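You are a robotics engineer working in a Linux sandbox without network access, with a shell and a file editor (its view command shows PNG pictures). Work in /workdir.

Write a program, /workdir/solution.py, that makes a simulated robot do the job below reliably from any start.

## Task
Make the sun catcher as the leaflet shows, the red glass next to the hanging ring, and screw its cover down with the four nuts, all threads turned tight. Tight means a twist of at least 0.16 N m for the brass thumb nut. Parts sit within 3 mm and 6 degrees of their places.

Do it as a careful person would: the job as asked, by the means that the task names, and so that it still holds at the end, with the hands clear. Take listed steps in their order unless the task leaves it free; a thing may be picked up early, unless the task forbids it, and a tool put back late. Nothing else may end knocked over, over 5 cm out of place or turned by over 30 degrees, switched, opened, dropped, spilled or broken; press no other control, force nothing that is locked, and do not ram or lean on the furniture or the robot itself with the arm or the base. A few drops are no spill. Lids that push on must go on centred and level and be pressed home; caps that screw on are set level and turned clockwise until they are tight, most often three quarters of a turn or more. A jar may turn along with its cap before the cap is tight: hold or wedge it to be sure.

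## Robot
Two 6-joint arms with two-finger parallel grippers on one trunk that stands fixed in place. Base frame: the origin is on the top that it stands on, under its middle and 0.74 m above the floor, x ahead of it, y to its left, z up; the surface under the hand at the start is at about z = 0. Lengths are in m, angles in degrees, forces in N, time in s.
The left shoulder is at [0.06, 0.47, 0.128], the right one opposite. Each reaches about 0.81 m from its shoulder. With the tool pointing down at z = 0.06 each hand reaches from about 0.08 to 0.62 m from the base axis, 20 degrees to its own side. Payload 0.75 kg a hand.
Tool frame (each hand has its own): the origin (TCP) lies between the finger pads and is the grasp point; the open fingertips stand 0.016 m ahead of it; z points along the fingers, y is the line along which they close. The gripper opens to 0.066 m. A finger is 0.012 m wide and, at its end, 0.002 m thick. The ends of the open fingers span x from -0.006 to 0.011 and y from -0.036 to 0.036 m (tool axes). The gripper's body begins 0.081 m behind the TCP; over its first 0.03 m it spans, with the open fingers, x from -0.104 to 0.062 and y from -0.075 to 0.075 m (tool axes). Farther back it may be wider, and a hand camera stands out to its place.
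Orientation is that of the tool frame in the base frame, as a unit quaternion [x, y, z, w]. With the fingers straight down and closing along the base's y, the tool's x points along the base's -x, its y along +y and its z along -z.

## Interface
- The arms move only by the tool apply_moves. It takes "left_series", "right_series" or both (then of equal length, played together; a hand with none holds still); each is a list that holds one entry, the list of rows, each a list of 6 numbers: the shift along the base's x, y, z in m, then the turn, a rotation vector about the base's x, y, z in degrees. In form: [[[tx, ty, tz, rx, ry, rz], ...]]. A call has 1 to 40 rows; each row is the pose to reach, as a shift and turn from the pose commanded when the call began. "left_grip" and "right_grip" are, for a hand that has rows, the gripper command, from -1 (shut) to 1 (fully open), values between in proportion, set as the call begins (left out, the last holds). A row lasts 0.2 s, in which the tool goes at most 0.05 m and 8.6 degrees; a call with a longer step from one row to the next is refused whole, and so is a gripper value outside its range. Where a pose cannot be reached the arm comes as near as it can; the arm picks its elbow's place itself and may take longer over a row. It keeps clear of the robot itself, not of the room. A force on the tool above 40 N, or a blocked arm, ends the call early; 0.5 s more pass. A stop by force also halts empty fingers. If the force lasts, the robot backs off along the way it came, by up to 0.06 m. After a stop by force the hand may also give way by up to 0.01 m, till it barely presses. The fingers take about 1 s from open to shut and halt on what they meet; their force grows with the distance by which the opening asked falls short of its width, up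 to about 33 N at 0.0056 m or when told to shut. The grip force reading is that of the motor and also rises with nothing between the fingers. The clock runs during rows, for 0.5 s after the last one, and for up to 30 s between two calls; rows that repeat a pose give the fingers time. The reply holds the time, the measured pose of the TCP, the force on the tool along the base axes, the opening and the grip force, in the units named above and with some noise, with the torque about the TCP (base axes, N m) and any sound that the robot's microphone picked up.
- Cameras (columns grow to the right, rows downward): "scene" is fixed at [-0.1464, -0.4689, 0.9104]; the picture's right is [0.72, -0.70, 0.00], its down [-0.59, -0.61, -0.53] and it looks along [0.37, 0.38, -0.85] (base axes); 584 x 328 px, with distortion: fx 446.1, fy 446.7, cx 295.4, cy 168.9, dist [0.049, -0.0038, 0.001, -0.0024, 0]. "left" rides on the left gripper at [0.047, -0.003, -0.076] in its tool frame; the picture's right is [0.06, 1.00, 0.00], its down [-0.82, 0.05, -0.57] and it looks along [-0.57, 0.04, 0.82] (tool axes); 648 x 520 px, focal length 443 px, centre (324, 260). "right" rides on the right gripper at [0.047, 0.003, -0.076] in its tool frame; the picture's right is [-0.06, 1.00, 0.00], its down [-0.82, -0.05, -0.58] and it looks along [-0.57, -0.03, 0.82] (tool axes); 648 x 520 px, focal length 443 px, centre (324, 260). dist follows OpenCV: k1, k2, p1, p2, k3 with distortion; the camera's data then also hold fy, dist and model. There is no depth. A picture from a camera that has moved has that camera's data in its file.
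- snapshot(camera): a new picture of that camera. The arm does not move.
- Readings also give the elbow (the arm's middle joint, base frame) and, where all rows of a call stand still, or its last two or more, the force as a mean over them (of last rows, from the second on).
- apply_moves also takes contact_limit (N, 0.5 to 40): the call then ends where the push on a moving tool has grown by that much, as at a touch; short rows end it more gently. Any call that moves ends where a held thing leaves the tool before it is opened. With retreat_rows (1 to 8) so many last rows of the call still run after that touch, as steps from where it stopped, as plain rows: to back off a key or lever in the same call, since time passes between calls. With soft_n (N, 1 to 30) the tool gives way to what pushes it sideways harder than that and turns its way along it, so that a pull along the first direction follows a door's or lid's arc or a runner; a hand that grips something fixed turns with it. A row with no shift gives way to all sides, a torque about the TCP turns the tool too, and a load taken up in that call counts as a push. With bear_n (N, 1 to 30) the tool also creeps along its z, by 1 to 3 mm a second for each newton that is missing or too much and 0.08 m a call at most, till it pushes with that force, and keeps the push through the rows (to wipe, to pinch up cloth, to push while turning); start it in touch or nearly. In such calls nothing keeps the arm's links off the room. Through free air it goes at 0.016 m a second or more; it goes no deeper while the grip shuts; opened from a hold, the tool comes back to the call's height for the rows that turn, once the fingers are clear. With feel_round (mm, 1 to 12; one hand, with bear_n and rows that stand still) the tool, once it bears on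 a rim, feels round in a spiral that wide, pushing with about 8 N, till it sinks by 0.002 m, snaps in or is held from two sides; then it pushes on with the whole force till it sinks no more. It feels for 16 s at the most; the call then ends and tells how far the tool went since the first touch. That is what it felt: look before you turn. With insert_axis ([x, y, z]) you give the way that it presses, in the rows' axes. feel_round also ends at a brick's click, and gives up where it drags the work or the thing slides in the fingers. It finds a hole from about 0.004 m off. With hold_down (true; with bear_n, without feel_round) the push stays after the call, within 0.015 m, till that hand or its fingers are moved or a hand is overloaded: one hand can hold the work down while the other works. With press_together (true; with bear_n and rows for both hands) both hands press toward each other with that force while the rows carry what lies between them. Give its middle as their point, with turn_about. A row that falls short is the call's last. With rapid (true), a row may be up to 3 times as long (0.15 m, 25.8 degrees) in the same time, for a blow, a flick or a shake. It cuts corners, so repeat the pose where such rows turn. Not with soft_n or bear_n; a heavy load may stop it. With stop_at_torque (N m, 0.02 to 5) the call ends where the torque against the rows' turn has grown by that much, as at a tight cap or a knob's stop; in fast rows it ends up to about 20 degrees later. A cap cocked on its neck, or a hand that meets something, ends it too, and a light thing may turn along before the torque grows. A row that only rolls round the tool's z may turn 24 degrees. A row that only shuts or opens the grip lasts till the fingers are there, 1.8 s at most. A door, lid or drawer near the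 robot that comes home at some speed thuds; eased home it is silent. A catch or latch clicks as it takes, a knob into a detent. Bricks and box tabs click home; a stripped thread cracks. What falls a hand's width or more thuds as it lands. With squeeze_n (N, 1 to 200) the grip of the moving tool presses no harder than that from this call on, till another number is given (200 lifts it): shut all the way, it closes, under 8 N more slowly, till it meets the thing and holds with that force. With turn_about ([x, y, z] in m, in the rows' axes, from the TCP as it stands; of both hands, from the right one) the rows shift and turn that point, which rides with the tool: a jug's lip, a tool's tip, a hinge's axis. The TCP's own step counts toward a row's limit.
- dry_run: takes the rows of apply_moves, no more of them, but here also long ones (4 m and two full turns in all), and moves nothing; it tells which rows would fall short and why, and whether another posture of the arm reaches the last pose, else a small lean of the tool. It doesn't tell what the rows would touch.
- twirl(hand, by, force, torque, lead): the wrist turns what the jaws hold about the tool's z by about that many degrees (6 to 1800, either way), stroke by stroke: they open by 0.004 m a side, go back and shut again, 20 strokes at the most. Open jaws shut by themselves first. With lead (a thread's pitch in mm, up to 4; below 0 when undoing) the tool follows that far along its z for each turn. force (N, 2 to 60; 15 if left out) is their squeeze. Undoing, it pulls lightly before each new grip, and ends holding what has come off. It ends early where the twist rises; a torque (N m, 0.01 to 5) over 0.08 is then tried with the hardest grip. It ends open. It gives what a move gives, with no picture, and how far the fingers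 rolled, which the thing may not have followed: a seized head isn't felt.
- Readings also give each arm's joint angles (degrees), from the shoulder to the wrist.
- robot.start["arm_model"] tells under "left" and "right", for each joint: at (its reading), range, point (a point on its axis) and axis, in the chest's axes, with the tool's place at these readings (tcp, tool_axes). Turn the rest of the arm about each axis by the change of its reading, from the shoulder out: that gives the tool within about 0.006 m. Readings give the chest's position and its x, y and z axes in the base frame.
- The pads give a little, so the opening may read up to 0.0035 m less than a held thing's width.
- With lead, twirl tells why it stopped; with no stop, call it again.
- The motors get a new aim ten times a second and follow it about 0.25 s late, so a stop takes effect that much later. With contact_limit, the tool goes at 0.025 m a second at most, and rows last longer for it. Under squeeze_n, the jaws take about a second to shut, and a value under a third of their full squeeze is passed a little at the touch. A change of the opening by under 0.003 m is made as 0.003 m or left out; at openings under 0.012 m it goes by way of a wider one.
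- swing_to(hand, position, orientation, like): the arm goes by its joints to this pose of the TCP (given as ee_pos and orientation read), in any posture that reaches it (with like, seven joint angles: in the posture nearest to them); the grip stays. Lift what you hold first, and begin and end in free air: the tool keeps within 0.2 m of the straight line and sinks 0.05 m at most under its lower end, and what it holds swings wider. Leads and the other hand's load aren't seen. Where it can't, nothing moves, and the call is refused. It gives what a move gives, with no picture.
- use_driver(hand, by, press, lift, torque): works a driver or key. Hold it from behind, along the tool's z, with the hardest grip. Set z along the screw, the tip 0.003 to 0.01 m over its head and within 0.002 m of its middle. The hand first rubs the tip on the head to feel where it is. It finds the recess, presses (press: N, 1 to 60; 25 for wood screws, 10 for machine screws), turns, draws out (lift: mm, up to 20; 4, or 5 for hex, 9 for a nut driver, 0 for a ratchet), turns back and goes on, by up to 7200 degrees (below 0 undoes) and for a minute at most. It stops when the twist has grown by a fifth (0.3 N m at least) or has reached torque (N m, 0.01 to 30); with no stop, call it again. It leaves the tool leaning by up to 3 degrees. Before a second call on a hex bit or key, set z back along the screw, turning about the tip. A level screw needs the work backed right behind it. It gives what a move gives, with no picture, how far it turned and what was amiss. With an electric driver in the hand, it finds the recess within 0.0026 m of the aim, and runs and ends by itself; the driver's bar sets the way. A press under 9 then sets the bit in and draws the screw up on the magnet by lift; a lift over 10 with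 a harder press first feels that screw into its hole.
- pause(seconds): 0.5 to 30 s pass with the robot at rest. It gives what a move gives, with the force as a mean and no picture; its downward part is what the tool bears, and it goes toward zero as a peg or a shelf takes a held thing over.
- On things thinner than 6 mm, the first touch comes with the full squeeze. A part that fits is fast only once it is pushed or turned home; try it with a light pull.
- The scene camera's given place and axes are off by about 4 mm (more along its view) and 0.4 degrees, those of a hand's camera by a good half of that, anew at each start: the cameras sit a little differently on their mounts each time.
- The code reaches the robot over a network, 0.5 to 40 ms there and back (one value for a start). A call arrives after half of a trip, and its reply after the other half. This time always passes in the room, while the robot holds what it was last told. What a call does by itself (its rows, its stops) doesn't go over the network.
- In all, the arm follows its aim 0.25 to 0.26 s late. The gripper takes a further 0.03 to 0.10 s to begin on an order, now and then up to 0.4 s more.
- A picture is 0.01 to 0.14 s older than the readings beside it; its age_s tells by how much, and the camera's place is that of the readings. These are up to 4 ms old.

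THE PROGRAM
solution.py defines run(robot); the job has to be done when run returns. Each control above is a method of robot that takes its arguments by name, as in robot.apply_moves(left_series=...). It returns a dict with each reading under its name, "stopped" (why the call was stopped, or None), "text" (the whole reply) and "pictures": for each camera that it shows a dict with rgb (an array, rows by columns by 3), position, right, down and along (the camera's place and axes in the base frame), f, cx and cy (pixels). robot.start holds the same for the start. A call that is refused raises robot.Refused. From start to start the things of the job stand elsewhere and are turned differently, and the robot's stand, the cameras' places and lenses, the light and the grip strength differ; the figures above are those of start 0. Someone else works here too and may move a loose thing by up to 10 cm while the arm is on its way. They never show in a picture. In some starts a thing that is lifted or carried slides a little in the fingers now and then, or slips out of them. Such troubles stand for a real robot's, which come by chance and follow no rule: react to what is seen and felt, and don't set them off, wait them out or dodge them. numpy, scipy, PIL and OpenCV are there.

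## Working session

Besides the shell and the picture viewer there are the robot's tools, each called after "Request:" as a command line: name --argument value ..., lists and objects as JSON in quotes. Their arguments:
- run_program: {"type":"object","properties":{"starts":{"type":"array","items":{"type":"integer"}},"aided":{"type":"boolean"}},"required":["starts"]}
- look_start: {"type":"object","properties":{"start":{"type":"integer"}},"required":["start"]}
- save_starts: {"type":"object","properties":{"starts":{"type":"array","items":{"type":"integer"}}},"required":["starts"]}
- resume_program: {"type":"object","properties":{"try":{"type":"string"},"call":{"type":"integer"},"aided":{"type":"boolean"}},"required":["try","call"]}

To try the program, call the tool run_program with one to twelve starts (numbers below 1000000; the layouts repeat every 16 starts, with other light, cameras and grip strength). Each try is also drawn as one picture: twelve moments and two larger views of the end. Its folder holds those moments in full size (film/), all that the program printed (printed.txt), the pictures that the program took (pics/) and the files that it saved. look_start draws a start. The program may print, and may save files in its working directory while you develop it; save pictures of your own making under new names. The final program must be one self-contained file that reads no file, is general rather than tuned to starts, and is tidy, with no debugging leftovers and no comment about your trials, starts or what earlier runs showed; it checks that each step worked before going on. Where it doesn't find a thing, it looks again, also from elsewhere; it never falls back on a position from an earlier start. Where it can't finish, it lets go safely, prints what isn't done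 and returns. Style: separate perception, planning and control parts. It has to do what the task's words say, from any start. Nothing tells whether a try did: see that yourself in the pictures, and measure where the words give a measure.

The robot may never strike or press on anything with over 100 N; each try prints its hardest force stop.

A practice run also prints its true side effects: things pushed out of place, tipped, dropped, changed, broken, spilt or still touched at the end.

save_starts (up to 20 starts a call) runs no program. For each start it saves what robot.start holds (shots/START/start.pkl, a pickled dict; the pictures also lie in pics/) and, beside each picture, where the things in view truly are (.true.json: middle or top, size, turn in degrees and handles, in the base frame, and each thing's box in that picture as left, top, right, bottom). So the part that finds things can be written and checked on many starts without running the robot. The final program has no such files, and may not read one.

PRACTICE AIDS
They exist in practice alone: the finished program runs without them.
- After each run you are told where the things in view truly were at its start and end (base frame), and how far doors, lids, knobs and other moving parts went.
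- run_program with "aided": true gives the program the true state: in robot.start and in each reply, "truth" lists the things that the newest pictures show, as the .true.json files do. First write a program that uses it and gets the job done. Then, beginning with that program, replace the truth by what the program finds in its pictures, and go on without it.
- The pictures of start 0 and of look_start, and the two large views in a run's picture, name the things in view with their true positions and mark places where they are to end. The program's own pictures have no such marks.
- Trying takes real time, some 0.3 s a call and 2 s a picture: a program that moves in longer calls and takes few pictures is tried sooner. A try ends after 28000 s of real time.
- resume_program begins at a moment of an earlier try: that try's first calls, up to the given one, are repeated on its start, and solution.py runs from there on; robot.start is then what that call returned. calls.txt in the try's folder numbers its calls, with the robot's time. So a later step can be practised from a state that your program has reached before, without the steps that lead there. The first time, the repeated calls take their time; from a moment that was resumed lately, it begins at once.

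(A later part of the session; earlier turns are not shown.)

Request:
run_program --starts '[7,8,10,12,15,16,18,17,19,20,21,29]' --aided true

```text
start 7: the program ran to its end; ended at 2012 s after 1467 calls; force stops 0; side effects: none; picture: runs/025_start7/film.png
truly, at the start (base frame, m): round pocket frame middle [0.306, -0.039, 0.02], turned -169.0 degrees; amber glass sun middle [0.272, -0.397, 0.017], turned 34.0 degrees; orange glass wedge middle [0.356, -0.281, 0.017], turned -88.0 degrees; red glass wedge middle [0.427, -0.288, 0.013], turned -5.0 degrees; red glass wedge middle [0.063, -0.249, 0.009], turned 43.0 degrees; orange glass wedge middle [0.406, -0.414, 0.015], turned -106.0 degrees; green glass wedge middle [0.143, -0.194, 0.013], turned -39.0 degrees; blue glass wedge middle [0.285, -0.3, 0.017], turned 168.0 degrees; blue glass wedge middle [0.203, -0.356, 0.017], turned 172.0 degrees; green glass wedge middle [0.405, -0.218, 0.017], turned -18.0 degrees; fretted cover middle [0.313, 0.21, 0.023], turned -90.0 degrees; brass thumb nut middle [0.052, 0.283, 0.007], turned -65.0 degrees; brass thumb nut middle [0.098, 0.26, 0.007], turned 161.0 degrees; brass thumb nut middle [0.091, 0.161, 0.007], turned 26.0 degrees; brass thumb nut middle [0.177, 0.129, 0.015], turned -90.0 degrees; slab glass board middle [0.285, -0.3, 0.004], turned -90.0 degrees
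truly, at the end (base frame, m): round pocket frame middle [0.314, -0.007, 0.02], turned 157.0 degrees; amber glass sun middle [0.318, 0.003, 0.012], turned 90.0 degrees; orange glass wedge middle [0.353, -0.035, 0.012], turned -45.0 degrees; blue glass wedge middle [0.354, 0.039, 0.012], turned 44.0 degrees; green glass wedge middle [0.369, 0.002, 0.012], turned -1.0 degrees; fretted cover middle [0.318, 0.002, 0.024], turned -113.0 degrees; brass thumb nut middle [0.241, -0.028, 0.033], turned -35.0 degrees; brass thumb nut middle [0.395, 0.034, 0.033], turned 68.0 degrees; brass thumb nut middle [0.287, 0.08, 0.034], turned -26.0 degrees; brass thumb nut middle [0.349, -0.074, 0.033], turned 151.0 degrees; slab glass board middle [0.285, -0.3, 0.004], turned -90.0 degrees; fretwork board middle [0.284, 0.213, 0.01], turned -91.0 degrees; orange t-shirt middle [0.395, 0.444, 0.006], its own corners (two of the hem, then the upper outer ends) [[0.623, 0.367, 0.002], [0.621, 0.371, 0.016], [0.294, 0.448, 0.009], [0.283, 0.466, 0.008]], the middle of its top edge [0.191, 0.528, 0.009], 47% lying open; planet board middle [0.25, 0.393, -0.19], turned 90.0 degrees; sun catcher leaflet middle [0.582, -0.072, 0.133], turned -91.0 degrees
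put the sun: the right arm was stopped: stopped in row 6 (right hand): the held thing left the tool; the commanded pose is now the measured one
put the nut on stud 4: the left arm was stopped: stopped in row 6 (left hand): the held thing left the tool; the commanded pose is now the measured one
tighten the nut on stud 4: the nut was not where it was expected
tighten the nut on stud 1: the nut was not where it was expected
tighten the nut on stud 2: the nut was not where it was expected
The sun catcher is assembled and its nuts are tight.

start 8: the program ran to its end; ended at 1552 s after 1056 calls; force stops 0; side effects: none; picture: runs/025_start8/film.png
truly, at the start (base frame, m): round pocket frame middle [0.348, 0.008, 0.02], turned -86.0 degrees; amber glass sun middle [0.319, -0.357, 0.017], turned -15.0 degrees; orange glass wedge middle [0.323, -0.178, 0.017], turned 46.0 degrees; red glass wedge middle [0.475, -0.352, 0.014], turned 179.0 degrees; red glass wedge middle [0.124, -0.134, 0.009], turned -100.0 degrees; orange glass wedge middle [0.425, -0.277, 0.017], turned -2.0 degrees; green glass wedge middle [0.135, -0.239, 0.009], turned 36.0 degrees; blue glass wedge middle [0.341, -0.277, 0.017], turned 168.0 degrees; blue glass wedge middle [0.161, -0.352, 0.009], turned -131.0 degrees; green glass wedge middle [0.41, -0.174, 0.017], turned -80.0 degrees; fretted cover middle [0.387, 0.251, 0.023], turned -89.0 degrees; brass thumb nut middle [0.175, 0.386, 0.007], turned -60.0 degrees; brass thumb nut middle [0.093, 0.309, 0.007], turned -12.0 degrees; brass thumb nut middle [0.177, 0.218, 0.007], turned -105.0 degrees; brass thumb nut middle [0.253, 0.167, 0.015], turned -89.0 degrees; fretwork board middle [0.359, 0.25, 0.01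], turned -89.0 degrees
truly, at the end (base frame, m): round pocket frame middle [0.347, 0.018, 0.02], turned -97.0 degrees; amber glass sun middle [0.337, 0.02, 0.012], turned 60.0 degrees; orange glass wedge middle [0.362, 0.064, 0.012], turned 60.0 degrees; red glass wedge middle [0.381, -0.005, 0.012], turned -30.0 degrees; red glass wedge middle [0.386, 0.033, 0.012], turned 16.0 degrees; orange glass wedge middle [0.35, -0.03, 0.012], turned -75.0 degrees; green glass wedge middle [0.311, -0.025, 0.012], turned -119.0 degrees; blue glass wedge middle [0.291, 0.045, 0.012], turned 151.0 degrees; blue glass wedge middle [0.286, 0.006, 0.012], turned -165.0 degrees; green glass wedge middle [0.323, 0.07, 0.012], turned 105.0 degrees; fretted cover middle [0.336, 0.02, 0.024], turned -97.0 degrees; brass thumb nut middle [0.387, -0.046, 0.033], turned 84.0 degrees; brass thumb nut middle [0.285, 0.085, 0.034], turned 63.0 degrees; brass thumb nut middle [0.271, -0.031, 0.033], turned 172.0 degrees; brass thumb nut middle [0.402, 0.07, 0.033], turned 116.0 degrees; slab glass board middle [0.341, -0.277, 0.004], turned -90.0 degrees
The sun catcher is assembled and its nuts are tight.

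start 10: the program ran to its end; ended at 2049 s after 1457 calls; force stops 1, the hardest at 50 N; side effects: none; picture: runs/025_start10/film.png
truly, at the start (base frame, m): round pocket frame middle [0.342, 0.002, 0.02], turned 167.0 degrees; amber glass sun middle [0.321, -0.356, 0.017], turned 56.0 degrees; orange glass wedge middle [0.337, -0.213, 0.017], turned 94.0 degrees; red glass wedge middle [0.403, -0.325, 0.017], turned -14.0 degrees; red glass wedge middle [0.163, -0.129, 0.009], turned 151.0 degrees; orange glass wedge middle [0.473, -0.284, 0.017], turned -139.0 degrees; green glass wedge middle [0.229, -0.264, 0.017], turned 20.0 degrees; blue glass wedge middle [0.352, -0.275, 0.017], turned 162.0 degrees; blue glass wedge middle [0.193, -0.34, 0.009], turned -91.0 degrees; green glass wedge middle [0.425, -0.202, 0.017], turned -141.0 degrees; fretted cover middle [0.376, 0.254, 0.023], turned -88.0 degrees; brass thumb nut middle [0.233, 0.362, 0.009], turned 142.0 degrees; brass thumb nut middle [0.173, 0.154, 0.007], turned -121.0 degrees; slab glass board middle [0.352, -0.275, 0.004], turned -96.0 degrees; fretwork board middle [0.348, 0.253, 0.01], turned -88.0 degrees; sun catcher leaflet middle [0.622, 0.067, 0.133], turned -91.0 degrees
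truly, at the end (base frame, m): round pocket frame middle [0.376, -0.203, 0.028], turned 97.0 degrees; amber glass sun middle [0.386, -0.203, 0.02], turned -61.0 degrees; orange glass wedge middle [0.373, -0.252, 0.02], turned -105.0 degrees; red glass wedge middle [0.336, -0.189, 0.02], turned 164.0 degrees; red glass wedge middle [0.341, -0.227, 0.02], turned -150.0 degrees; orange glass wedge middle [0.36, -0.157, 0.02], turned 120.0 degrees; green glass wedge middle [0.399, -0.152, 0.02], turned 75.0 degrees; blue glass wedge middle [0.435, -0.215, 0.02], turned -15.0 degrees; blue glass wedge middle [0.43, -0.177, 0.02], turned 30.0 degrees; green glass wedge middle [0.411, -0.246, 0.02], turned -60.0 degrees; fretted cover middle [0.386, -0.203, 0.032], turned -173.0 degrees; brass thumb nut middle [0.321, -0.151, 0.042], turned 83.0 degrees; brass thumb nut middle [0.452, -0.253, 0.041], turned 27.0 degrees; brass thumb nut middle [0.437, -0.137, 0.041], turned 45.0 degrees; brass thumb nut middle [0.335, -0.268, 0.041], turned 28.0 degrees; slab glass board middle [0.353, -0.274, 0.004], turned -96.0 degrees
run down the nut on stud 3: the nut does not go down its thread
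put the nut on stud 2: it is not seen in its place
put the nut on stud 2: the frame is nowhere to be seen
put the nut on stud 2: the part is no longer where it was
put the nut on stud 2: the right arm was stopped: stopped in row 4 (right hand): the force on the tool passed its limit at 50 N (the readings are from after the stop); the commanded pose is now the measured one
put the nut on stud 2: the nut on stud 2 is there already
put the nut on stud 2: the frame is nowhere to be seen
put the nut on stud 2: the frame is nowhere to be seen
Giving up at this step: put the nut on stud 2
Not done: the nut on stud 2 is not tight

start 12: the program ran to its end; ended at 1540 s after 1048 calls; force stops 0; side effects: none; picture: runs/025_start12/film.png
truly, at the start (base frame, m): round pocket frame middle [0.324, 0.028, 0.02], turned -98.0 degrees; amber glass sun middle [0.335, -0.349, 0.017], turned -11.0 degrees; orange glass wedge middle [0.342, -0.173, 0.017], turned 28.0 degrees; red glass wedge middle [0.453, -0.243, 0.017], turned -89.0 degrees; red glass wedge middle [0.104, -0.167, 0.009], turned 129.0 degrees; orange glass wedge middle [0.48, -0.316, 0.009], turned 176.0 degrees; green glass wedge middle [0.241, -0.131, 0.014], turned 113.0 degrees; blue glass wedge middle [0.335, -0.25, 0.017], turned 168.0 degrees; blue glass wedge middle [0.079, -0.342, 0.009], turned 107.0 degrees; green glass wedge middle [0.45, -0.161, 0.017], turned -19.0 degrees; fretted cover middle [0.38, 0.265, 0.023], turned -94.0 degrees; brass thumb nut middle [0.243, 0.367, 0.015], turned 156.0 degrees; brass thumb nut middle [0.076, 0.283, 0.007], turned 142.0 degrees; brass thumb nut middle [0.113, 0.166, 0.007], turned 66.0 degrees; brass thumb nut middle [0.239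, 0.193, 0.015], turned -94.0 degrees; slab glass board middle [0.335, -0.25, 0.004], turned -90.0 degrees
truly, at the end (base frame, m): round pocket frame middle [0.331, 0.039, 0.02], turned -111.0 degrees; amber glass sun middle [0.321, 0.043, 0.012], turned -43.0 degrees; orange glass wedge middle [0.357, 0.081, 0.012], turned 47.0 degrees; red glass wedge middle [0.359, 0.007, 0.012], turned -43.0 degrees; red glass wedge middle [0.373, 0.045, 0.012], turned 2.0 degrees; orange glass wedge middle [0.323, -0.009, 0.012], turned -88.0 degrees; green glass wedge middle [0.32, 0.094, 0.012], turned 92.0 degrees; blue glass wedge middle [0.284, 0.078, 0.012], turned 137.0 degrees; blue glass wedge middle [0.269, 0.042, 0.012], turned -178.0 degrees; green glass wedge middle [0.286, 0.006, 0.012], turned -133.0 degrees; fretted cover middle [0.321, 0.044, 0.024], turned -111.0 degrees; brass thumb nut middle [0.356, -0.033, 0.033], turned 52.0 degrees; brass thumb nut middle [0.287, 0.119, 0.034], turned 140.0 degrees; brass thumb nut middle [0.246, 0.009, 0.033], turned -11.0 degrees; brass thumb nut middle [0.397, 0.077, 0.033], turned 100.0 degrees; slab glass board middle [0.335, -0.25, 0.004], turned -90.0 degrees
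The sun catcher is assembled and its nuts are tight.

start 15: the program ran to its end; ended at 2157 s after 1502 calls; force stops 0; side effects: none; picture: runs/025_start15/film.png
truly, at the start (base frame, m): round pocket frame middle [0.314, 0.005, 0.02], turned -90.0 degrees; amber glass sun middle [0.381, -0.32, 0.017], turned 90.0 degrees; orange glass wedge middle [0.475, -0.297, 0.012], turned 102.0 degrees; red glass wedge middle [0.288, -0.136, 0.017], turned 109.0 degrees; red glass wedge middle [0.238, -0.212, 0.017], turned -14.0 degrees; orange glass wedge middle [0.413, -0.242, 0.017], turned 1.0 degrees; green glass wedge middle [0.135, -0.112, 0.009], turned 59.0 degrees; blue glass wedge middle [0.329, -0.246, 0.017], turned 171.0 degrees; blue glass wedge middle [0.145, -0.313, 0.009], turned 44.0 degrees; green glass wedge middle [0.448, -0.169, 0.017], turned -80.0 degrees; fretted cover middle [0.382, 0.235, 0.023], turned -98.0 degrees; brass thumb nut middle [0.158, 0.298, 0.007], turned 4.0 degrees; brass thumb nut middle [0.163, 0.215, 0.007], turned -42.0 degrees; brass thumb nut middle [0.127, 0.154, 0.007], turned -120.0 degrees; fretwork board middle [0.354, 0.239, 0.01], turned -98.0 degrees; slab glass board middle [0.329, -0.246, 0.004], turned -87.0 degrees
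truly, at the end (base frame, m): round pocket frame middle [0.3, 0.009, 0.02], turned -90.0 degrees; amber glass sun middle [0.289, 0.01, 0.012], turned 67.0 degrees; orange glass wedge middle [0.308, -0.038, 0.012], turned -68.0 degrees; red glass wedge middle [0.337, 0.029, 0.012], turned 22.0 degrees; red glass wedge middle [0.336, -0.011, 0.012], turned -23.0 degrees; green glass wedge middle [0.27, 0.057, 0.012], turned 112.0 degrees; blue glass wedge middle [0.241, 0.029, 0.012], turned 157.0 degrees; blue glass wedge middle [0.241, -0.01, 0.012], turned -158.0 degrees; green glass wedge middle [0.269, -0.038, 0.012], turned -113.0 degrees; fretted cover middle [0.29, 0.009, 0.024], turned -90.0 degrees; brass thumb nut middle [0.231, 0.068, 0.034], turned -89.0 degrees; brass thumb nut middle [0.348, -0.05, 0.033], turned 15.0 degrees; brass thumb nut middle [0.23, -0.049, 0.033], turned -136.0 degrees; slab glass board middle [0.329, -0.246, 0.004], turned -87.0 degrees; fretwork board middle [0.354, 0.239, 0.01], turned -98.0 degrees; orange t-shirt middle [0.445, 0.494, 0.006], its own corners (two of the hem, then the upper outer ends) [[0.673, 0.417, 0.002], [0.671, 0.421, 0.016], [0.344, 0.498, 0.009], [0.333, 0.516, 0.008]], the middle of its top edge [0.241, 0.578, 0.009], 47% lying open
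put the nut on stud 2: it is not seen in its place
put the nut on stud 4: no such part is to be seen
put the nut on stud 4: no such part is to be seen
put the nut on stud 4: no such part is to be seen
The sun catcher is assembled and its nuts are tight.

start 16: the program ran to its end; ended at 1629 s after 1086 calls; force stops 0; side effects: none; picture: runs/025_start16/film.png
truly, at the start (base frame, m): round pocket frame middle [0.208, 0.014, 0.02], turned 0.0 degrees; amber glass sun middle [0.285, -0.32, 0.017], turned -80.0 degrees; orange glass wedge middle [0.294, -0.152, 0.017], turned -37.0 degrees; red glass wedge middle [0.348, -0.32, 0.017], turned -79.0 degrees; red glass wedge middle [0.099, -0.236, 0.009], turned -82.0 degrees; orange glass wedge middle [0.416, -0.26, 0.016], turned -84.0 degrees; green glass wedge middle [0.106, -0.162, 0.009], turned 64.0 degrees; blue glass wedge middle [0.305, -0.243, 0.017], turned -180.0 degrees; blue glass wedge middle [0.152, -0.369, 0.012], turned 136.0 degrees; green glass wedge middle [0.42, -0.32, 0.015], turned -68.0 degrees; fretted cover middle [0.313, 0.26, 0.023], turned -90.0 degrees; brass thumb nut middle [0.079, 0.28, 0.007], turned 77.0 degrees; brass thumb nut middle [0.029, 0.188, 0.007], turned -143.0 degrees; brass thumb nut middle [0.177, 0.179, 0.015], turned -90.0 degrees; slab glass board middle [0.285, -0.25, 0.004], turned -90.0 degrees; sun catcher leaflet middle [0.567, 0.021, 0.133], turned -89.0 degrees
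truly, at the end (base frame, m): round pocket frame middle [0.203, 0.045, 0.02], turned -8.0 degrees; amber glass sun middle [0.202, 0.034, 0.012], turned 15.0 degrees; orange glass wedge middle [0.157, 0.061, 0.012], turned 150.0 degrees; red glass wedge middle [0.227, 0.079, 0.012], turned 60.0 degrees; red glass wedge middle [0.188, 0.084, 0.012], turned 105.0 degrees; orange glass wedge middle [0.252, 0.047, 0.012], turned 15.0 degrees; green glass wedge middle [0.151, 0.02, 0.012], turned -165.0 degrees; blue glass wedge middle [0.176, -0.01, 0.012], turned -120.0 degrees; blue glass wedge middle [0.215, -0.016, 0.012], turned -75.0 degrees; green glass wedge middle [0.246, 0.008, 0.012], turned -30.0 degrees; fretted cover middle [0.201, 0.035, 0.024], turned -98.0 degrees; brass thumb nut middle [0.268, 0.085, 0.033], turned 169.0 degrees; brass thumb nut middle [0.135, -0.016, 0.033], turned 63.0 degrees; brass thumb nut middle [0.252, -0.032, 0.033], turned 102.0 degrees; brass thumb nut middle [0.151, 0.101, 0.033], turned -168.0 degrees; fretwork board middle [0.285, 0.261, 0.01], turned -90.0 degrees
The sun catcher is assembled and its nuts are tight.

start 18: the program ran to its end; ended at 1676 s after 1164 calls; force stops 0; side effects: none; picture: runs/025_start18/film.png
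truly, at the start (base frame, m): round pocket frame middle [0.299, 0.024, 0.02], turned -101.0 degrees; amber glass sun middle [0.302, -0.354, 0.016], turned 31.0 degrees; orange glass wedge middle [0.332, -0.164, 0.017], turned 169.0 degrees; red glass wedge middle [0.423, -0.295, 0.017], turned -152.0 degrees; red glass wedge middle [0.018, -0.186, 0.009], turned 116.0 degrees; orange glass wedge middle [0.39, -0.211, 0.017], turned -155.0 degrees; green glass wedge middle [0.201, -0.135, 0.014], turned 3.0 degrees; blue glass wedge middle [0.345, -0.271, 0.017], turned 89.0 degrees; blue glass wedge middle [0.101, -0.339, 0.009], turned -61.0 degrees; green glass wedge middle [0.428, -0.137, 0.014], turned 57.0 degrees; fretted cover middle [0.366, 0.268, 0.023], turned -91.0 degrees; brass thumb nut middle [0.191, 0.332, 0.007], turned -149.0 degrees; brass thumb nut middle [0.131, 0.309, 0.007], turned -18.0 degrees; brass thumb nut middle [0.23, 0.244, 0.015], turned -91.0 degrees; brass thumb nut middle [0.088, 0.225, 0.007], turned 130.0 degrees; slab glass board middle [0.325, -0.247, 0.004], turned -95.0 degrees
truly, at the end (base frame, m): round pocket frame middle [0.303, 0.044, 0.02], turned -117.0 degrees; amber glass sun middle [0.293, 0.048, 0.012], turned -4.0 degrees; orange glass wedge middle [0.332, 0.082, 0.012], turned 41.0 degrees; red glass wedge middle [0.327, 0.01, 0.012], turned -49.0 degrees; red glass wedge middle [0.344, 0.044, 0.012], turned -4.0 degrees; orange glass wedge middle [0.289, -0.003, 0.012], turned -94.0 degrees; green glass wedge middle [0.254, 0.015, 0.012], turned -139.0 degrees; blue glass wedge middle [0.26, 0.087, 0.012], turned 131.0 degrees; blue glass wedge middle [0.242, 0.052, 0.012], turned 176.0 degrees;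 green glass wedge middle [0.297, 0.099, 0.012], turned 86.0 degrees; fretted cover middle [0.293, 0.049, 0.024], turned -116.0 degrees; brass thumb nut middle [0.267, 0.127, 0.033], turned 70.0 degrees; brass thumb nut middle [0.319, -0.03, 0.033], turned 30.0 degrees; brass thumb nut middle [0.372, 0.074, 0.033], turned 112.0 degrees; brass thumb nut middle [0.214, 0.022, 0.034], turned -121.0 degrees; fretwork board middle [0.338, 0.269, 0.01], turned -91.0 degrees
run down the nut on stud 2: the fingers did not close on the nut
The sun catcher is assembled and its nuts are tight.

start 17: the program ran to its end; ended at 1519 s after 1024 calls; force stops 0; side effects: none; picture: runs/025_start17/film.png
truly, at the start (base frame, m): round pocket frame middle [0.355, 0.02, 0.02], turned 95.0 degrees; amber glass sun middle [0.337, -0.334, 0.017], turned -83.0 degrees; orange glass wedge middle [0.346, -0.163, 0.017], turned -34.0 degrees; red glass wedge middle [0.416, -0.359, 0.017], turned 152.0 degrees; red glass wedge middle [0.233, -0.233, 0.017], turned -114.0 degrees; orange glass wedge middle [0.45, -0.279, 0.017], turned 40.0 degrees; green glass wedge middle [0.148, -0.137, 0.009], turned 110.0 degrees; blue glass wedge middle [0.303, -0.255, 0.017], turned 75.0 degrees; blue glass wedge middle [0.11, -0.353, 0.009], turned 15.0 degrees; green glass wedge middle [0.428, -0.198, 0.017], turned -17.0 degrees; fretted cover middle [0.375, 0.262, 0.023], turned -86.0 degrees; brass thumb nut middle [0.08, 0.295, 0.007], turned 163.0 degrees; brass thumb nut middle [0.182, 0.273, 0.007], turned -105.0 degrees; brass thumb nut middle [0.241, 0.226, 0.015], turned -86.0 degrees; brass thumb nut middle [0.245, 0.172, 0.015], turned -86.0 degrees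; fretwork board middle [0.347, 0.26, 0.01], turned -86.0 degrees
truly, at the end (base frame, m): round pocket frame middle [0.347, 0.033, 0.02], turned 85.0 degrees; amber glass sun middle [0.358, 0.032, 0.012], turned -119.0 degrees; orange glass wedge middle [0.335, -0.014, 0.012], turned -118.0 degrees; red glass wedge middle [0.313, 0.056, 0.012], turned 152.0 degrees; red glass wedge middle [0.309, 0.016, 0.012], turned -163.0 degrees; orange glass wedge middle [0.343, 0.081, 0.012], turned 108.0 degrees; green glass wedge middle [0.373, -0.018, 0.012], turned -73.0 degrees; blue glass wedge middle [0.403, 0.008, 0.012], turned -28.0 degrees; blue glass wedge middle [0.408, 0.047, 0.012], turned 17.0 degrees; green glass wedge middle [0.382, 0.078, 0.012], turned 62.0 degrees; fretted cover middle [0.358, 0.032, 0.024], turned -95.0 degrees; brass thumb nut middle [0.305, 0.096, 0.034], turned 10.0 degrees; brass thumb nut middle [0.411, -0.032, 0.033], turned -44.0 degrees; brass thumb nut middle [0.422, 0.085, 0.033], turned 106.0 degrees; brass thumb nut middle [0.294, -0.021, 0.033], turned 109.0 degrees; fretwork board middle [0.346, 0.262, 0.01], turned -87.0 degrees
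The sun catcher is assembled and its nuts are tight.

start 19: the program ran to its end; ended at 1727 s after 1166 calls; force stops 0; side effects: none; picture: runs/025_start19/film.png
truly, at the start (base frame, m): round pocket frame middle [0.296, 0.014, 0.02], turned 75.0 degrees; amber glass sun middle [0.287, -0.37, 0.014], turned -134.0 degrees; orange glass wedge middle [0.426, -0.273, 0.013], turned 9.0 degrees; red glass wedge middle [0.395, -0.368, 0.013], turned 158.0 degrees; red glass wedge middle [-0.001, -0.159, 0.009], turned 107.0 degrees; orange glass wedge middle [0.369, -0.25, 0.017], turned -2.0 degrees; green glass wedge middle [0.101, -0.17, 0.009], turned 150.0 degrees; blue glass wedge middle [0.307, -0.237, 0.017], turned 13.0 degrees; blue glass wedge middle [0.158, -0.342, 0.017], turned -152.0 degrees; green glass wedge middle [0.424, -0.171, 0.013], turned -104.0 degrees; fretted cover middle [0.313, 0.26, 0.023], turned -90.0 degrees; brass thumb nut middle [0.172, 0.394, 0.007], turned -2.0 degrees; brass thumb nut middle [0.125, 0.31, 0.007], turned 103.0 degrees; brass thumb nut middle [0.031, 0.214, 0.007], turned -59.0 degrees; brass thumb nut middle [0.025, 0.167, 0.007], turned 148.0 degrees; sun catcher leaflet middle [0.565, -0.025, 0.133], turned -88.0 degrees
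truly, at the end (base frame, m): round pocket frame middle [0.287, 0.043, 0.02], turned 46.0 degrees; amber glass sun middle [0.295, 0.035, 0.012], turned 159.0 degrees; red glass wedge middle [0.273, 0.083, 0.012], turned 114.0 degrees; red glass wedge middle [0.246, 0.053, 0.012], turned 159.0 degrees; orange glass wedge middle [0.313, 0.083, 0.012], turned 69.0 degrees; green glass wedge middle [0.342, 0.056, 0.012], turned 24.0 degrees; blue glass wedge middle [0.342, 0.016, 0.012], turned -21.0 degrees; fretted cover middle [0.294, 0.035, 0.024], turned -134.0 degrees; brass thumb nut middle [0.292, 0.118, 0.034], turned 18.0 degrees; brass thumb nut middle [0.377, 0.037, 0.033], turned 164.0 degrees; brass thumb nut middle [0.296, -0.048, 0.033], turned -13.0 degrees; fretwork board middle [0.285, 0.26, 0.01], turned -90.0 degrees; slab glass board middle [0.285, -0.25, 0.004], turned -90.0 degrees; orange t-shirt middle [0.395, 0.494, 0.006], its own corners (two of the hem, then the upper outer ends) [[0.623, 0.417, 0.002], [0.621, 0.421, 0.016], [0.294, 0.498, 0.009], [0.283, 0.516, 0.008]], the middle of its top edge [0.191, 0.578, 0.009], 47% lying open; sun catcher leaflet middle [0.565, -0.025, 0.133], turned -88.0 degrees
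put the blue glass in pocket 5: the right arm was stopped: out of reach
tighten the nut on stud 2: the nut was not where it was expected
The sun catcher is assembled and its nuts are tight.

start 20: the program ran to its end; ended at 1627 s after 1127 calls; force stops 0; side effects: none; picture: runs/025_start20/film.png
truly, at the start (base frame, m): round pocket frame middle [0.341, 0.007, 0.02], turned -95.0 degrees; amber glass sun middle [0.294, -0.277, 0.017], turned -87.0 degrees; orange glass wedge middle [0.381, -0.146, 0.017], turned 138.0 degrees; red glass wedge middle [0.413, -0.234, 0.017], turned 3.0 degrees; red glass wedge middle [0.036, -0.169, 0.009], turned 93.0 degrees; orange glass wedge middle [0.479, -0.238, 0.016], turned -89.0 degrees; green glass wedge middle [0.201, -0.153, 0.012], turned -30.0 degrees; blue glass wedge middle [0.427, -0.314, 0.017], turned -35.0 degrees; blue glass wedge middle [0.271, -0.34, 0.017], turned -6.0 degrees; green glass wedge middle [0.461, -0.16, 0.017], turned 150.0 degrees; fretted cover middle [0.377, 0.289, 0.023], turned -94.0 degrees; brass thumb nut middle [0.191, 0.329, 0.007], turned 155.0 degrees; brass thumb nut middle [0.059, 0.275, 0.007], turned -47.0 degrees; brass thumb nut middle [0.088, 0.228, 0.007], turned -21.0 degrees; brass thumb nut middle [0.107, 0.164, 0.007], turned 71.0 degrees; slab glass board middle [0.349, -0.242, 0.004], turned -89.0 degrees
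truly, at the end (base frame, m): round pocket frame middle [0.34, 0.007, 0.02], turned -124.0 degrees; amber glass sun middle [0.331, 0.012, 0.012], turned -147.0 degrees; orange glass wedge middle [0.374, 0.042, 0.012], turned 34.0 degrees; red glass wedge middle [0.381, 0.002, 0.012], turned -11.0 degrees; red glass wedge middle [0.36, -0.03, 0.012], turned -56.0 degrees; orange glass wedge middle [0.321, -0.038, 0.012], turned -101.0 degrees; green glass wedge middle [0.288, -0.016, 0.012], turned -147.0 degrees; blue glass wedge middle [0.28, 0.023, 0.012], turned 169.0 degrees; blue glass wedge middle [0.303, 0.055, 0.012], turned 124.0 degrees; green glass wedge middle [0.341, 0.063, 0.012], turned 78.0 degrees; fretted cover middle [0.331, 0.013, 0.024], turned -124.0 degrees; brass thumb nut middle [0.413, 0.029, 0.033], turned 98.0 degrees; brass thumb nut middle [0.347, -0.069, 0.033], turned 68.0 degrees; brass thumb nut middle [0.25, -0.003, 0.033], turned -110.0 degrees; brass thumb nut middle [0.315, 0.094, 0.034], turned 18.0 degrees; fretwork board middle [0.349, 0.291, 0.01], turned -94.0 degrees
put the red glass in pocket 1: the right arm was stopped: stopped in row 1 (right hand): the held thing left the tool; the commanded pose is now the measured one
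put the orange glass in pocket 7: the right arm was stopped: stopped in row 6 (right hand): the held thing left the tool; the commanded pose is now the measured one
tighten the nut on stud 2: the nut was not where it was expected
The sun catcher is assembled and its nuts are tight.

start 21: the program ran to its end; ended at 1639 s after 1140 calls; force stops 0; side effects: none; picture: runs/025_start21/film.png
truly, at the start (base frame, m): round pocket frame middle [0.279, 0.011, 0.02], turned -95.0 degrees; amber glass sun middle [0.33, -0.359, 0.016], turned -102.0 degrees; orange glass wedge middle [0.3, -0.138, 0.015], turned -77.0 degrees; red glass wedge middle [0.417, -0.272, 0.017], turned 10.0 degrees; red glass wedge middle [0.165, -0.169, 0.009], turned -36.0 degrees; orange glass wedge middle [0.478, -0.288, 0.012], turned 89.0 degrees; green glass wedge middle [0.149, -0.241, 0.009], turned -174.0 degrees; blue glass wedge middle [0.338, -0.258, 0.017], turned 112.0 degrees; blue glass wedge middle [0.102, -0.331, 0.009], turned 177.0 degrees; green glass wedge middle [0.48, -0.171, 0.012], turned -105.0 degrees; fretted cover middle [0.376, 0.263, 0.023], turned -94.0 degrees; brass thumb nut middle [0.06, 0.26, 0.007], turned -23.0 degrees; brass thumb nut middle [0.161, 0.22, 0.007], turned -142.0 degrees; brass thumb nut middle [0.157, 0.151, 0.007], turned 118.0 degrees; slab glass board middle [0.335, -0.25, 0.004], turned -90.0 degrees; fretwork board middle [0.349, 0.265, 0.01], turned -94.0 degrees
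truly, at the end (base frame, m): round pocket frame middle [0.263, 0.044, 0.02], turned -107.0 degrees; amber glass sun middle [0.253, 0.047, 0.012], turned 5.0 degrees; orange glass wedge middle [0.286, 0.088, 0.012], turned 50.0 degrees; red glass wedge middle [0.293, 0.014, 0.012], turned -40.0 degrees; red glass wedge middle [0.304, 0.052, 0.012], turned 5.0 degrees; orange glass wedge middle [0.257, -0.005, 0.012], turned -85.0 degrees; green glass wedge middle [0.248, 0.098, 0.012], turned 95.0 degrees; blue glass wedge middle [0.213, 0.08, 0.012], turned 141.0 degrees; blue glass wedge middle [0.202, 0.042, 0.012], turned -175.0 degrees; green glass wedge middle [0.22, 0.007, 0.012], turned -130.0 degrees; fretted cover middle [0.253, 0.047, 0.024], turned -107.0 degrees; brass thumb nut middle [0.292, -0.027, 0.033], turned -63.0 degrees; brass thumb nut middle [0.214, 0.12, 0.034], turned -56.0 degrees; brass thumb nut middle [0.18, 0.008, 0.033], turned 136.0 degrees; brass thumb nut middle [0.326, 0.086, 0.033], turned 3.0 degrees; fretwork board middle [0.347, 0.266, 0.01], turned -95.0 degrees
put the sun: the part is no longer where it was
put the orange glass in pocket 2: the left arm was stopped: stopped in row 6 (left hand): the held thing left the tool; the commanded pose is now the measured one
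put the blue glass in pocket 5: the right arm was stopped: stopped in row 5 (right hand): the held thing left the tool; the commanded pose is now the measured one
put the nut on stud 2: the left arm was stopped: stopped in row 6 (left hand): the held thing left the tool; the commanded pose is now the measured one
The sun catcher is assembled and its nuts are tight.

start 29: the program ran to its end; ended at 1740 s after 1205 calls; force stops 0; side effects: none; picture: runs/025_start29/film.png
truly, at the start (base frame, m): round pocket frame middle [0.29, 0.006, 0.02], turned 178.0 degrees; amber glass sun middle [0.322, -0.364, 0.015], turned -45.0 degrees; orange glass wedge middle [0.311, -0.152, 0.017], turned -131.0 degrees; red glass wedge middle [0.412, -0.369, 0.014], turned -123.0 degrees; red glass wedge middle [0.187, -0.274, 0.012], turned 31.0 degrees; orange glass wedge middle [0.445, -0.242, 0.017], turned -71.0 degrees; green glass wedge middle [0.109, -0.175, 0.009], turned 124.0 degrees; blue glass wedge middle [0.329, -0.222, 0.017], turned -44.0 degrees; blue glass wedge middle [0.08, -0.323, 0.009], turned 122.0 degrees; green glass wedge middle [0.434, -0.187, 0.017], turned -87.0 degrees; fretted cover middle [0.368, 0.251, 0.023], turned -88.0 degrees; brass thumb nut middle [0.221, 0.344, 0.015], turned 32.0 degrees; brass thumb nut middle [0.105, 0.159, 0.007], turned -89.0 degrees; sun catcher leaflet middle [0.603, -0.005, 0.133], turned -91.0 degrees; slab glass board middle [0.335, -0.25, 0.004], turned -90.0 degrees; fretwork board middle [0.34, 0.25, 0.01], turned -88.0 degrees
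truly, at the end (base frame, m): round pocket frame middle [0.298, 0.016, 0.02], turned 155.0 degrees; amber glass sun middle [0.303, 0.025, 0.012], turned -93.0 degrees; orange glass wedge middle [0.25, 0.027, 0.012], turned 177.0 degrees; red glass wedge middle [0.264, -0.011, 0.012], turned -138.0 degrees; red glass wedge middle [0.301, -0.027, 0.012], turned -93.0 degrees; orange glass wedge middle [0.338, -0.013, 0.012], turned -48.0 degrees; green glass wedge middle [0.268, 0.063, 0.012], turned 131.0 degrees; blue glass wedge middle [0.341, 0.059, 0.012], turned 42.0 degrees; blue glass wedge middle [0.304, 0.077, 0.012], turned 87.0 degrees; green glass wedge middle [0.354, 0.022, 0.012], turned -3.0 degrees; fretted cover middle [0.302, 0.026, 0.024], turned -115.0 degrees; brass thumb nut middle [0.38, 0.053, 0.033], turned -15.0 degrees; brass thumb nut middle [0.274, 0.103, 0.033], turned -13.0 degrees; brass thumb nut middle [0.33, -0.053, 0.033], turned -25.0 degrees; brass thumb nut middle [0.224, -0.003, 0.034], turned 5.0 degrees; slab glass board middle [0.335, -0.25, 0.004], turned -90.0 degrees
tighten the nut on stud 3: the nut was not where it was expected
The sun catcher is assembled and its nuts are tight.
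```

```bash
cd /workdir; n=$(grep -n "does not go down" runs/025_start10/trace.txt | head -1 | cut -d: -f1); grep -n "DONE" runs/025_start10/trace.txt | tail -5; awk '/start_nut brass2/{c=1} c' runs/025_start10/trace.txt | grep -v "settle\|wind" | cut -c1-210 | head -120
```

```text
848: 902 1353.0  DONE brass2 state 902 [333 8 13 y-107 t0]
864: 944 1401.7  DONE brass1 state 944 [334 8 11 y-108 t0]
875: 963 1426.1  DONE brass3 state 963 [336 10 12 y-110 t0]
884: 978 1444.0  DONE brass0 state 978 [336 10 12 y-110 t0]
893: 994 1464.1  DONE brass2 state 994 [334 8 13 y-110 t0]
 543  719.3  start_nut brass2
 543  719.3    seek brass2
 543  719.3      examine L brass (241 216 12)
 551  729.6        find_solid #597 #600 -> fit([242 216 14 y10 t3] s0.92 v1.00 n169) 
 551  729.6        attitude_of_nut  -> [242 216 14 y129 t3] 
 551  729.6      = [242 216 14 y129 t3] 
 551  729.6    = L [242 216 14 y129 t3] 
 551  729.6    take L brass2 [242 216 14 y129 t3]
 553  731.3      grip L 0.033 -> 33.0 
 553  731.3      grasp L -> w 22 pitch 3 lean 0 room 89 stretch 313 stops 2 
 555  733.0      refit #604 -> <-0.4 0.1 0.3|2.3 1.7 0.1> s0.92 v1.00 
 559  736.3      grip L 0.000 -> 21.8 
 560  737.8      refit #610 -> <0.7 -0.4 0.6|-0.3 -0.6 -1.1> s0.86 v0.75 
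 560  737.8    bring L brass2 L
 563  741.4      refit #613 -> <0.1 0.3 0.5|-3.0 1.8 -0.8> s0.76 v0.77 
 563  741.4      track #613 True <-1.0 -2.1 2.3|0.1 0.1 -0.5>
 563  741.4    = [-59 -59 21 y165 t0] 
 563  741.4    enter L L [-59 -59 21 y165 t0] 0.013
 565  742.5      refit #615 -> <0.1 0.1 0.2|0.1 -0.1 -0.6> s0.81 v0.77 
 565  742.5      offset L -> <-1.9 0.7 17.6|0.2 0.1 -0.9> 
 567  743.6      refit #617 -> <-0.0 -0.0 -0.1|-0.1 0.1 -0.3> s0.81 v0.76 
 567  743.6      offset L -> <-1.8 0.6 14.6|0.5 0.3 -0.6> 
 569  744.7      refit #619 -> <0.0 -0.0 -0.1|-0.2 -0.2 -0.4> s0.82 v0.75 
 569  744.7      offset L -> <-0.1 -0.2 14.9|0.1 -0.1 -0.5> 
 571  746.0      offset L -> <0.2 -0.7 11.4|-0.2 -0.0 0.3> 
 572  748.4      press L -> : [0.0, 0.0003, -0.0056] | stopped in row 3 (left hand): it sank and bears again, or is held from two sides; the commanded pose is now the measured one F[-0. -1.  7.] 
 572  748.4      offset L -> <0.3 -0.4 5.6|0.0 -0.1 0.2> 
 572  748.4    offset L -> <0.3 -0.4 5.6|0.0 -0.1 0.2> 
 573  756.3    roll  -> 160 False q6 162 tw 0.13 gf 34  ver [344   8  24] y-107 t0 nut [304  83  49] y-156 t1 nut [382 -65  34] y-157 t0 
 574  757.6    grip L 0.041 -> 41.3 
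 575  758.9  = L 
 575  758.9  confirm brass2 L
 575  758.9    refit #625 -> <0.3 -0.1 4.2|-1.7 0.9 0.1> s0.80 v1.00 
 575  758.9    sits #625 brass2 -> True 
 575  758.9  = True 
 575  758.9  DONE brass2 state 576 [345 4 13 y-107 t1]
 575  758.9  run_down brass2
 579  763.9    roll  -> -327 False q6 -165 tw -0.15 gf 0   
 579  763.9    track #629 True <1.1 1.6 -1.3|0.3 -0.3 0.9>
 579  763.9    refit #629 -> <0.5 -0.1 4.2|-1.7 1.3 0.0> s0.77 v1.00 
 583  768.0    grip L 0.000 -> 21.4 
 583  768.0    grip_nut  -> h 7.2 exp 5.6 frame [346 5 11 y-106 t0] 
 584  781.0    roll  -> 330 False q6 165 tw 0.16 gf 33  ver [344   8  24] y-107 t0 nut [305  82  39] y41 t0 nut [382 -65  34] y-158 t0 
 585  782.2    grip L 0.041 -> 41.6 
 588  788.1    roll  -> -330 False q6 -164 tw -0.10 gf 0   
 588  788.1    refit #639 -> <0.6 0.2 3.9|-0.8 0.7 -0.1> s0.71 v1.00 
 593  792.6    grip L 0.000 -> 21.4 
 593  792.6    grip_nut  -> h 6.9 exp 4.6 frame [345 6 11 y-106 t0] 
 594  800.3    roll  -> 330 False q6 165 tw 0.08 gf 33  ver [343  10  24] y-107 t0 nut [304  84  38] y70 t0 nut [381 -63  34] y-158 t0 
 595  801.6    grip L 0.041 -> 41.6 
 598  807.6    roll  -> -331 False q6 -164 tw -0.14 gf 0   
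 598  807.6    track #649 True <-1.3 2.3 -0.0|-0.0 -0.0 -0.0>
 598  807.6    refit #649 -> <0.9 0.3 3.4|-0.9 0.1 -0.1> s0.74 v1.00 
 601  810.6    grip L 0.000 -> 21.4 
 601  810.6    grip_nut  -> h 6.4 exp 3.7 frame [344 9 11 y-106 t0] 
 602  823.2    roll  -> 330 False q6 165 tw 0.16 gf 33  ver [342  12  24] y-107 t0 nut [303  86  37] y100 t0 nut [380 -61  34] y-158 t0 
 603  824.5    grip L 0.041 -> 41.6 
 606  830.5    roll  -> -331 False q6 -164 tw -0.13 gf 0   
 606  830.5    refit #658 -> <0.6 0.2 2.0|-0.7 1.0 0.1> s0.76 v1.00 
 610  834.0    grip L 0.000 -> 21.8 
 610  834.0    grip_nut  -> h 5.0 exp 5.0 frame [344 8 11 y-106 t0] 
 611  845.0    roll  -> 330 False q6 165 tw 0.14 gf 33  ver [342  12  24] y-107 t0 nut [303  86  36] y131 t0 nut [380 -61  34] y-158 t0 
 612  846.1    grip L 0.041 -> 41.6 
 615  852.1    roll  -> -331 False q6 -164 tw -0.06 gf 0   
 615  852.1    refit #667 -> <0.5 0.0 0.7|-1.2 1.3 0.6> s0.74 v1.00 
 620  856.5    grip L 0.000 -> 21.8 
 620  856.5    grip_nut  -> h 3.7 exp 4.1 frame [344 9 11 y-106 t0] 
 621  869.5    roll  -> 330 False q6 165 tw 0.07 gf 33  ver [342  12  24] y-107 t0 nut [302  86  35] y160 t0 nut [380 -61  34] y-158 t0 
 622  870.6    grip L 0.041 -> 41.6 
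 625  876.6    roll  -> -330 False q6 -164 tw -0.10 gf 0   
 625  876.6    refit #678 -> <0.6 0.1 0.4|-0.5 0.7 0.2> s0.72 v1.00 
 629  880.3    grip L 0.000 -> 21.8 
 629  880.3    grip_nut  -> h 3.4 exp 3.2 frame [343 8 11 y-105 t0] 
 630  887.6    roll  -> 330 False q6 165 tw 0.14 gf 33  ver [341  12  24] y-107 t0 nut [301  86  34] y-170 t0 nut [379 -61  34] y-157 t0 
 631  888.9    grip L 0.041 -> 41.6 
 634  895.1    roll  -> -331 False q6 -165 tw -0.15 gf 0   
 634  895.1    refit #687 -> <0.7 0.3 -0.4|-0.3 0.7 0.0> s0.76 v1.00 
 637  897.9    grip L 0.000 -> 21.8 
 637  897.9    grip_nut  -> h 2.6 exp 2.3 frame [342 8 12 y-106 t0] 
 638  903.9    roll  -> 330 True q6 -63 tw -0.19 gf 33 stopped in row 12 (left hand): the torque grew by the amount asked; the commanded pose is now the measured one ver [340  12  24] y-107 t0 nut [300  86  33]
 639  905.0    grip L 0.041 -> 41.6 
 642  908.8    roll  -> -102 False q6 -165 tw -0.04 gf 0   
 642  908.8    refit #695 -> <0.4 0.4 -0.8|-1.1 1.2 0.2> s0.81 v1.00 
 646  912.4    grip L 0.000 -> 21.8 
 646  912.4    grip_nut  -> h 2.2 exp 2.0 frame [342 9 11 y-106 t0] 
 647  913.5    roll  -> 330 True q6 -152 tw -0.33 gf 33 stopped in row 3 (left hand): the torque grew by the amount asked; the commanded pose is now the measured one ver [340  13  24] y-107 t0 nut [301  86  33]
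 648  914.6    grip L 0.041 -> 41.3 
 651  917.4    roll  -> -12 False q6 -164 tw -0.15 gf 0   
 651  917.4    track #705 True <-3.2 -0.6 -0.1|-0.1 0.1 -4.9>
 651  917.4    refit #705 -> <0.6 0.4 -0.6|-0.5 1.0 0.1> s0.75 v1.00 
 654  920.0    grip L 0.000 -> 21.8 
 654  920.0    grip_nut  -> h 2.4 exp 2.0 frame [339 8 11 y-111 t0] 
 655  921.1    roll  -> 330 True q6 -154 tw -0.30 gf 33 stopped in row 3 (left hand): the torque grew by the amount asked; the commanded pose is now the measured one ver [338  12  24] y-112 t0 nut [304  89  33]
 656  922.2    grip L 0.041 -> 41.3 
 659  925.0    roll  -> -11 False q6 -165 tw -0.04 gf 0   
 659  925.0    refit #713 -> <0.5 0.5 -0.5|-0.4 1.3 0.0> s0.75 v1.00 
 662  928.0    grip L 0.000 -> 21.8 
 662  928.0    grip_nut  -> h 2.5 exp 1.9 frame [340 8 11 y-111 t0] 
 663  929.1    roll  -> 330 True q6 -150 tw -0.34 gf 33 stopped in row 3 (left hand): the torque grew by the amount asked; the commanded pose is now the measured one ver [338  12  24] y-112 t0 nut [304  89  33]
 664  930.3    grip L 0.041 -> 41.3 
 665  931.6  !! run_down the nut does not go down its thread
 665  931.6  recover 
 665  931.6  run_down brass2
 668  933.2    roll  -> -15 False q6 -164 tw -0.11 gf 0   
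 668  933.2    refit #722 -> <-0.2 -0.4 -2.7|0.5 -0.9 -0.0> s0.74 v1.00 
 671  936.3    grip L 0.000 -> 21.8 
 671  936.3    grip_nut  -> h 0.3 exp 1.9 frame [341 8 11 y-111 t0] 
 672  937.5    roll  -> 330 True q6 -149 tw -0.35 gf 34 stopped in row 3 (left hand): the torque grew by the amount asked; the commanded pose is now the measured one ver [338  12  24] y-112 t0 nut [305  89  33]
 673  938.8    grip L 0.041 -> 41.3 
 676  941.6    roll  -> -15 False q6 -164 tw -0.14 gf 0   
 676  941.6    refit #730 -> <0.1 -0.1 -1.9|1.3 -1.7 0.1> s0.75 v1.00 
 679  944.6    grip L 0.000 -> 21.8 
 679  944.6    grip_nut  -> h 1.1 exp 1.8 frame [340 7 11 y-111 t0] 
 680  945.8    roll  -> 330 True q6 -147 tw -0.43 gf 34 stopped in row 3 (left hand): the torque grew by the amount asked; the commanded pose is now the measured one ver [338  12  24] y-112 t0 nut [305  89  33]
 681  946.9    grip L 0.041 -> 41.3 
 682  948.3  = True 
 682  948.3  DONE brass2 state 682 [340 7 11 y-111 t0]
 682  948.3  start_nut brass1
 682  948.3    seek brass1
 682  948.3      examine L brass (172 259 12)
```

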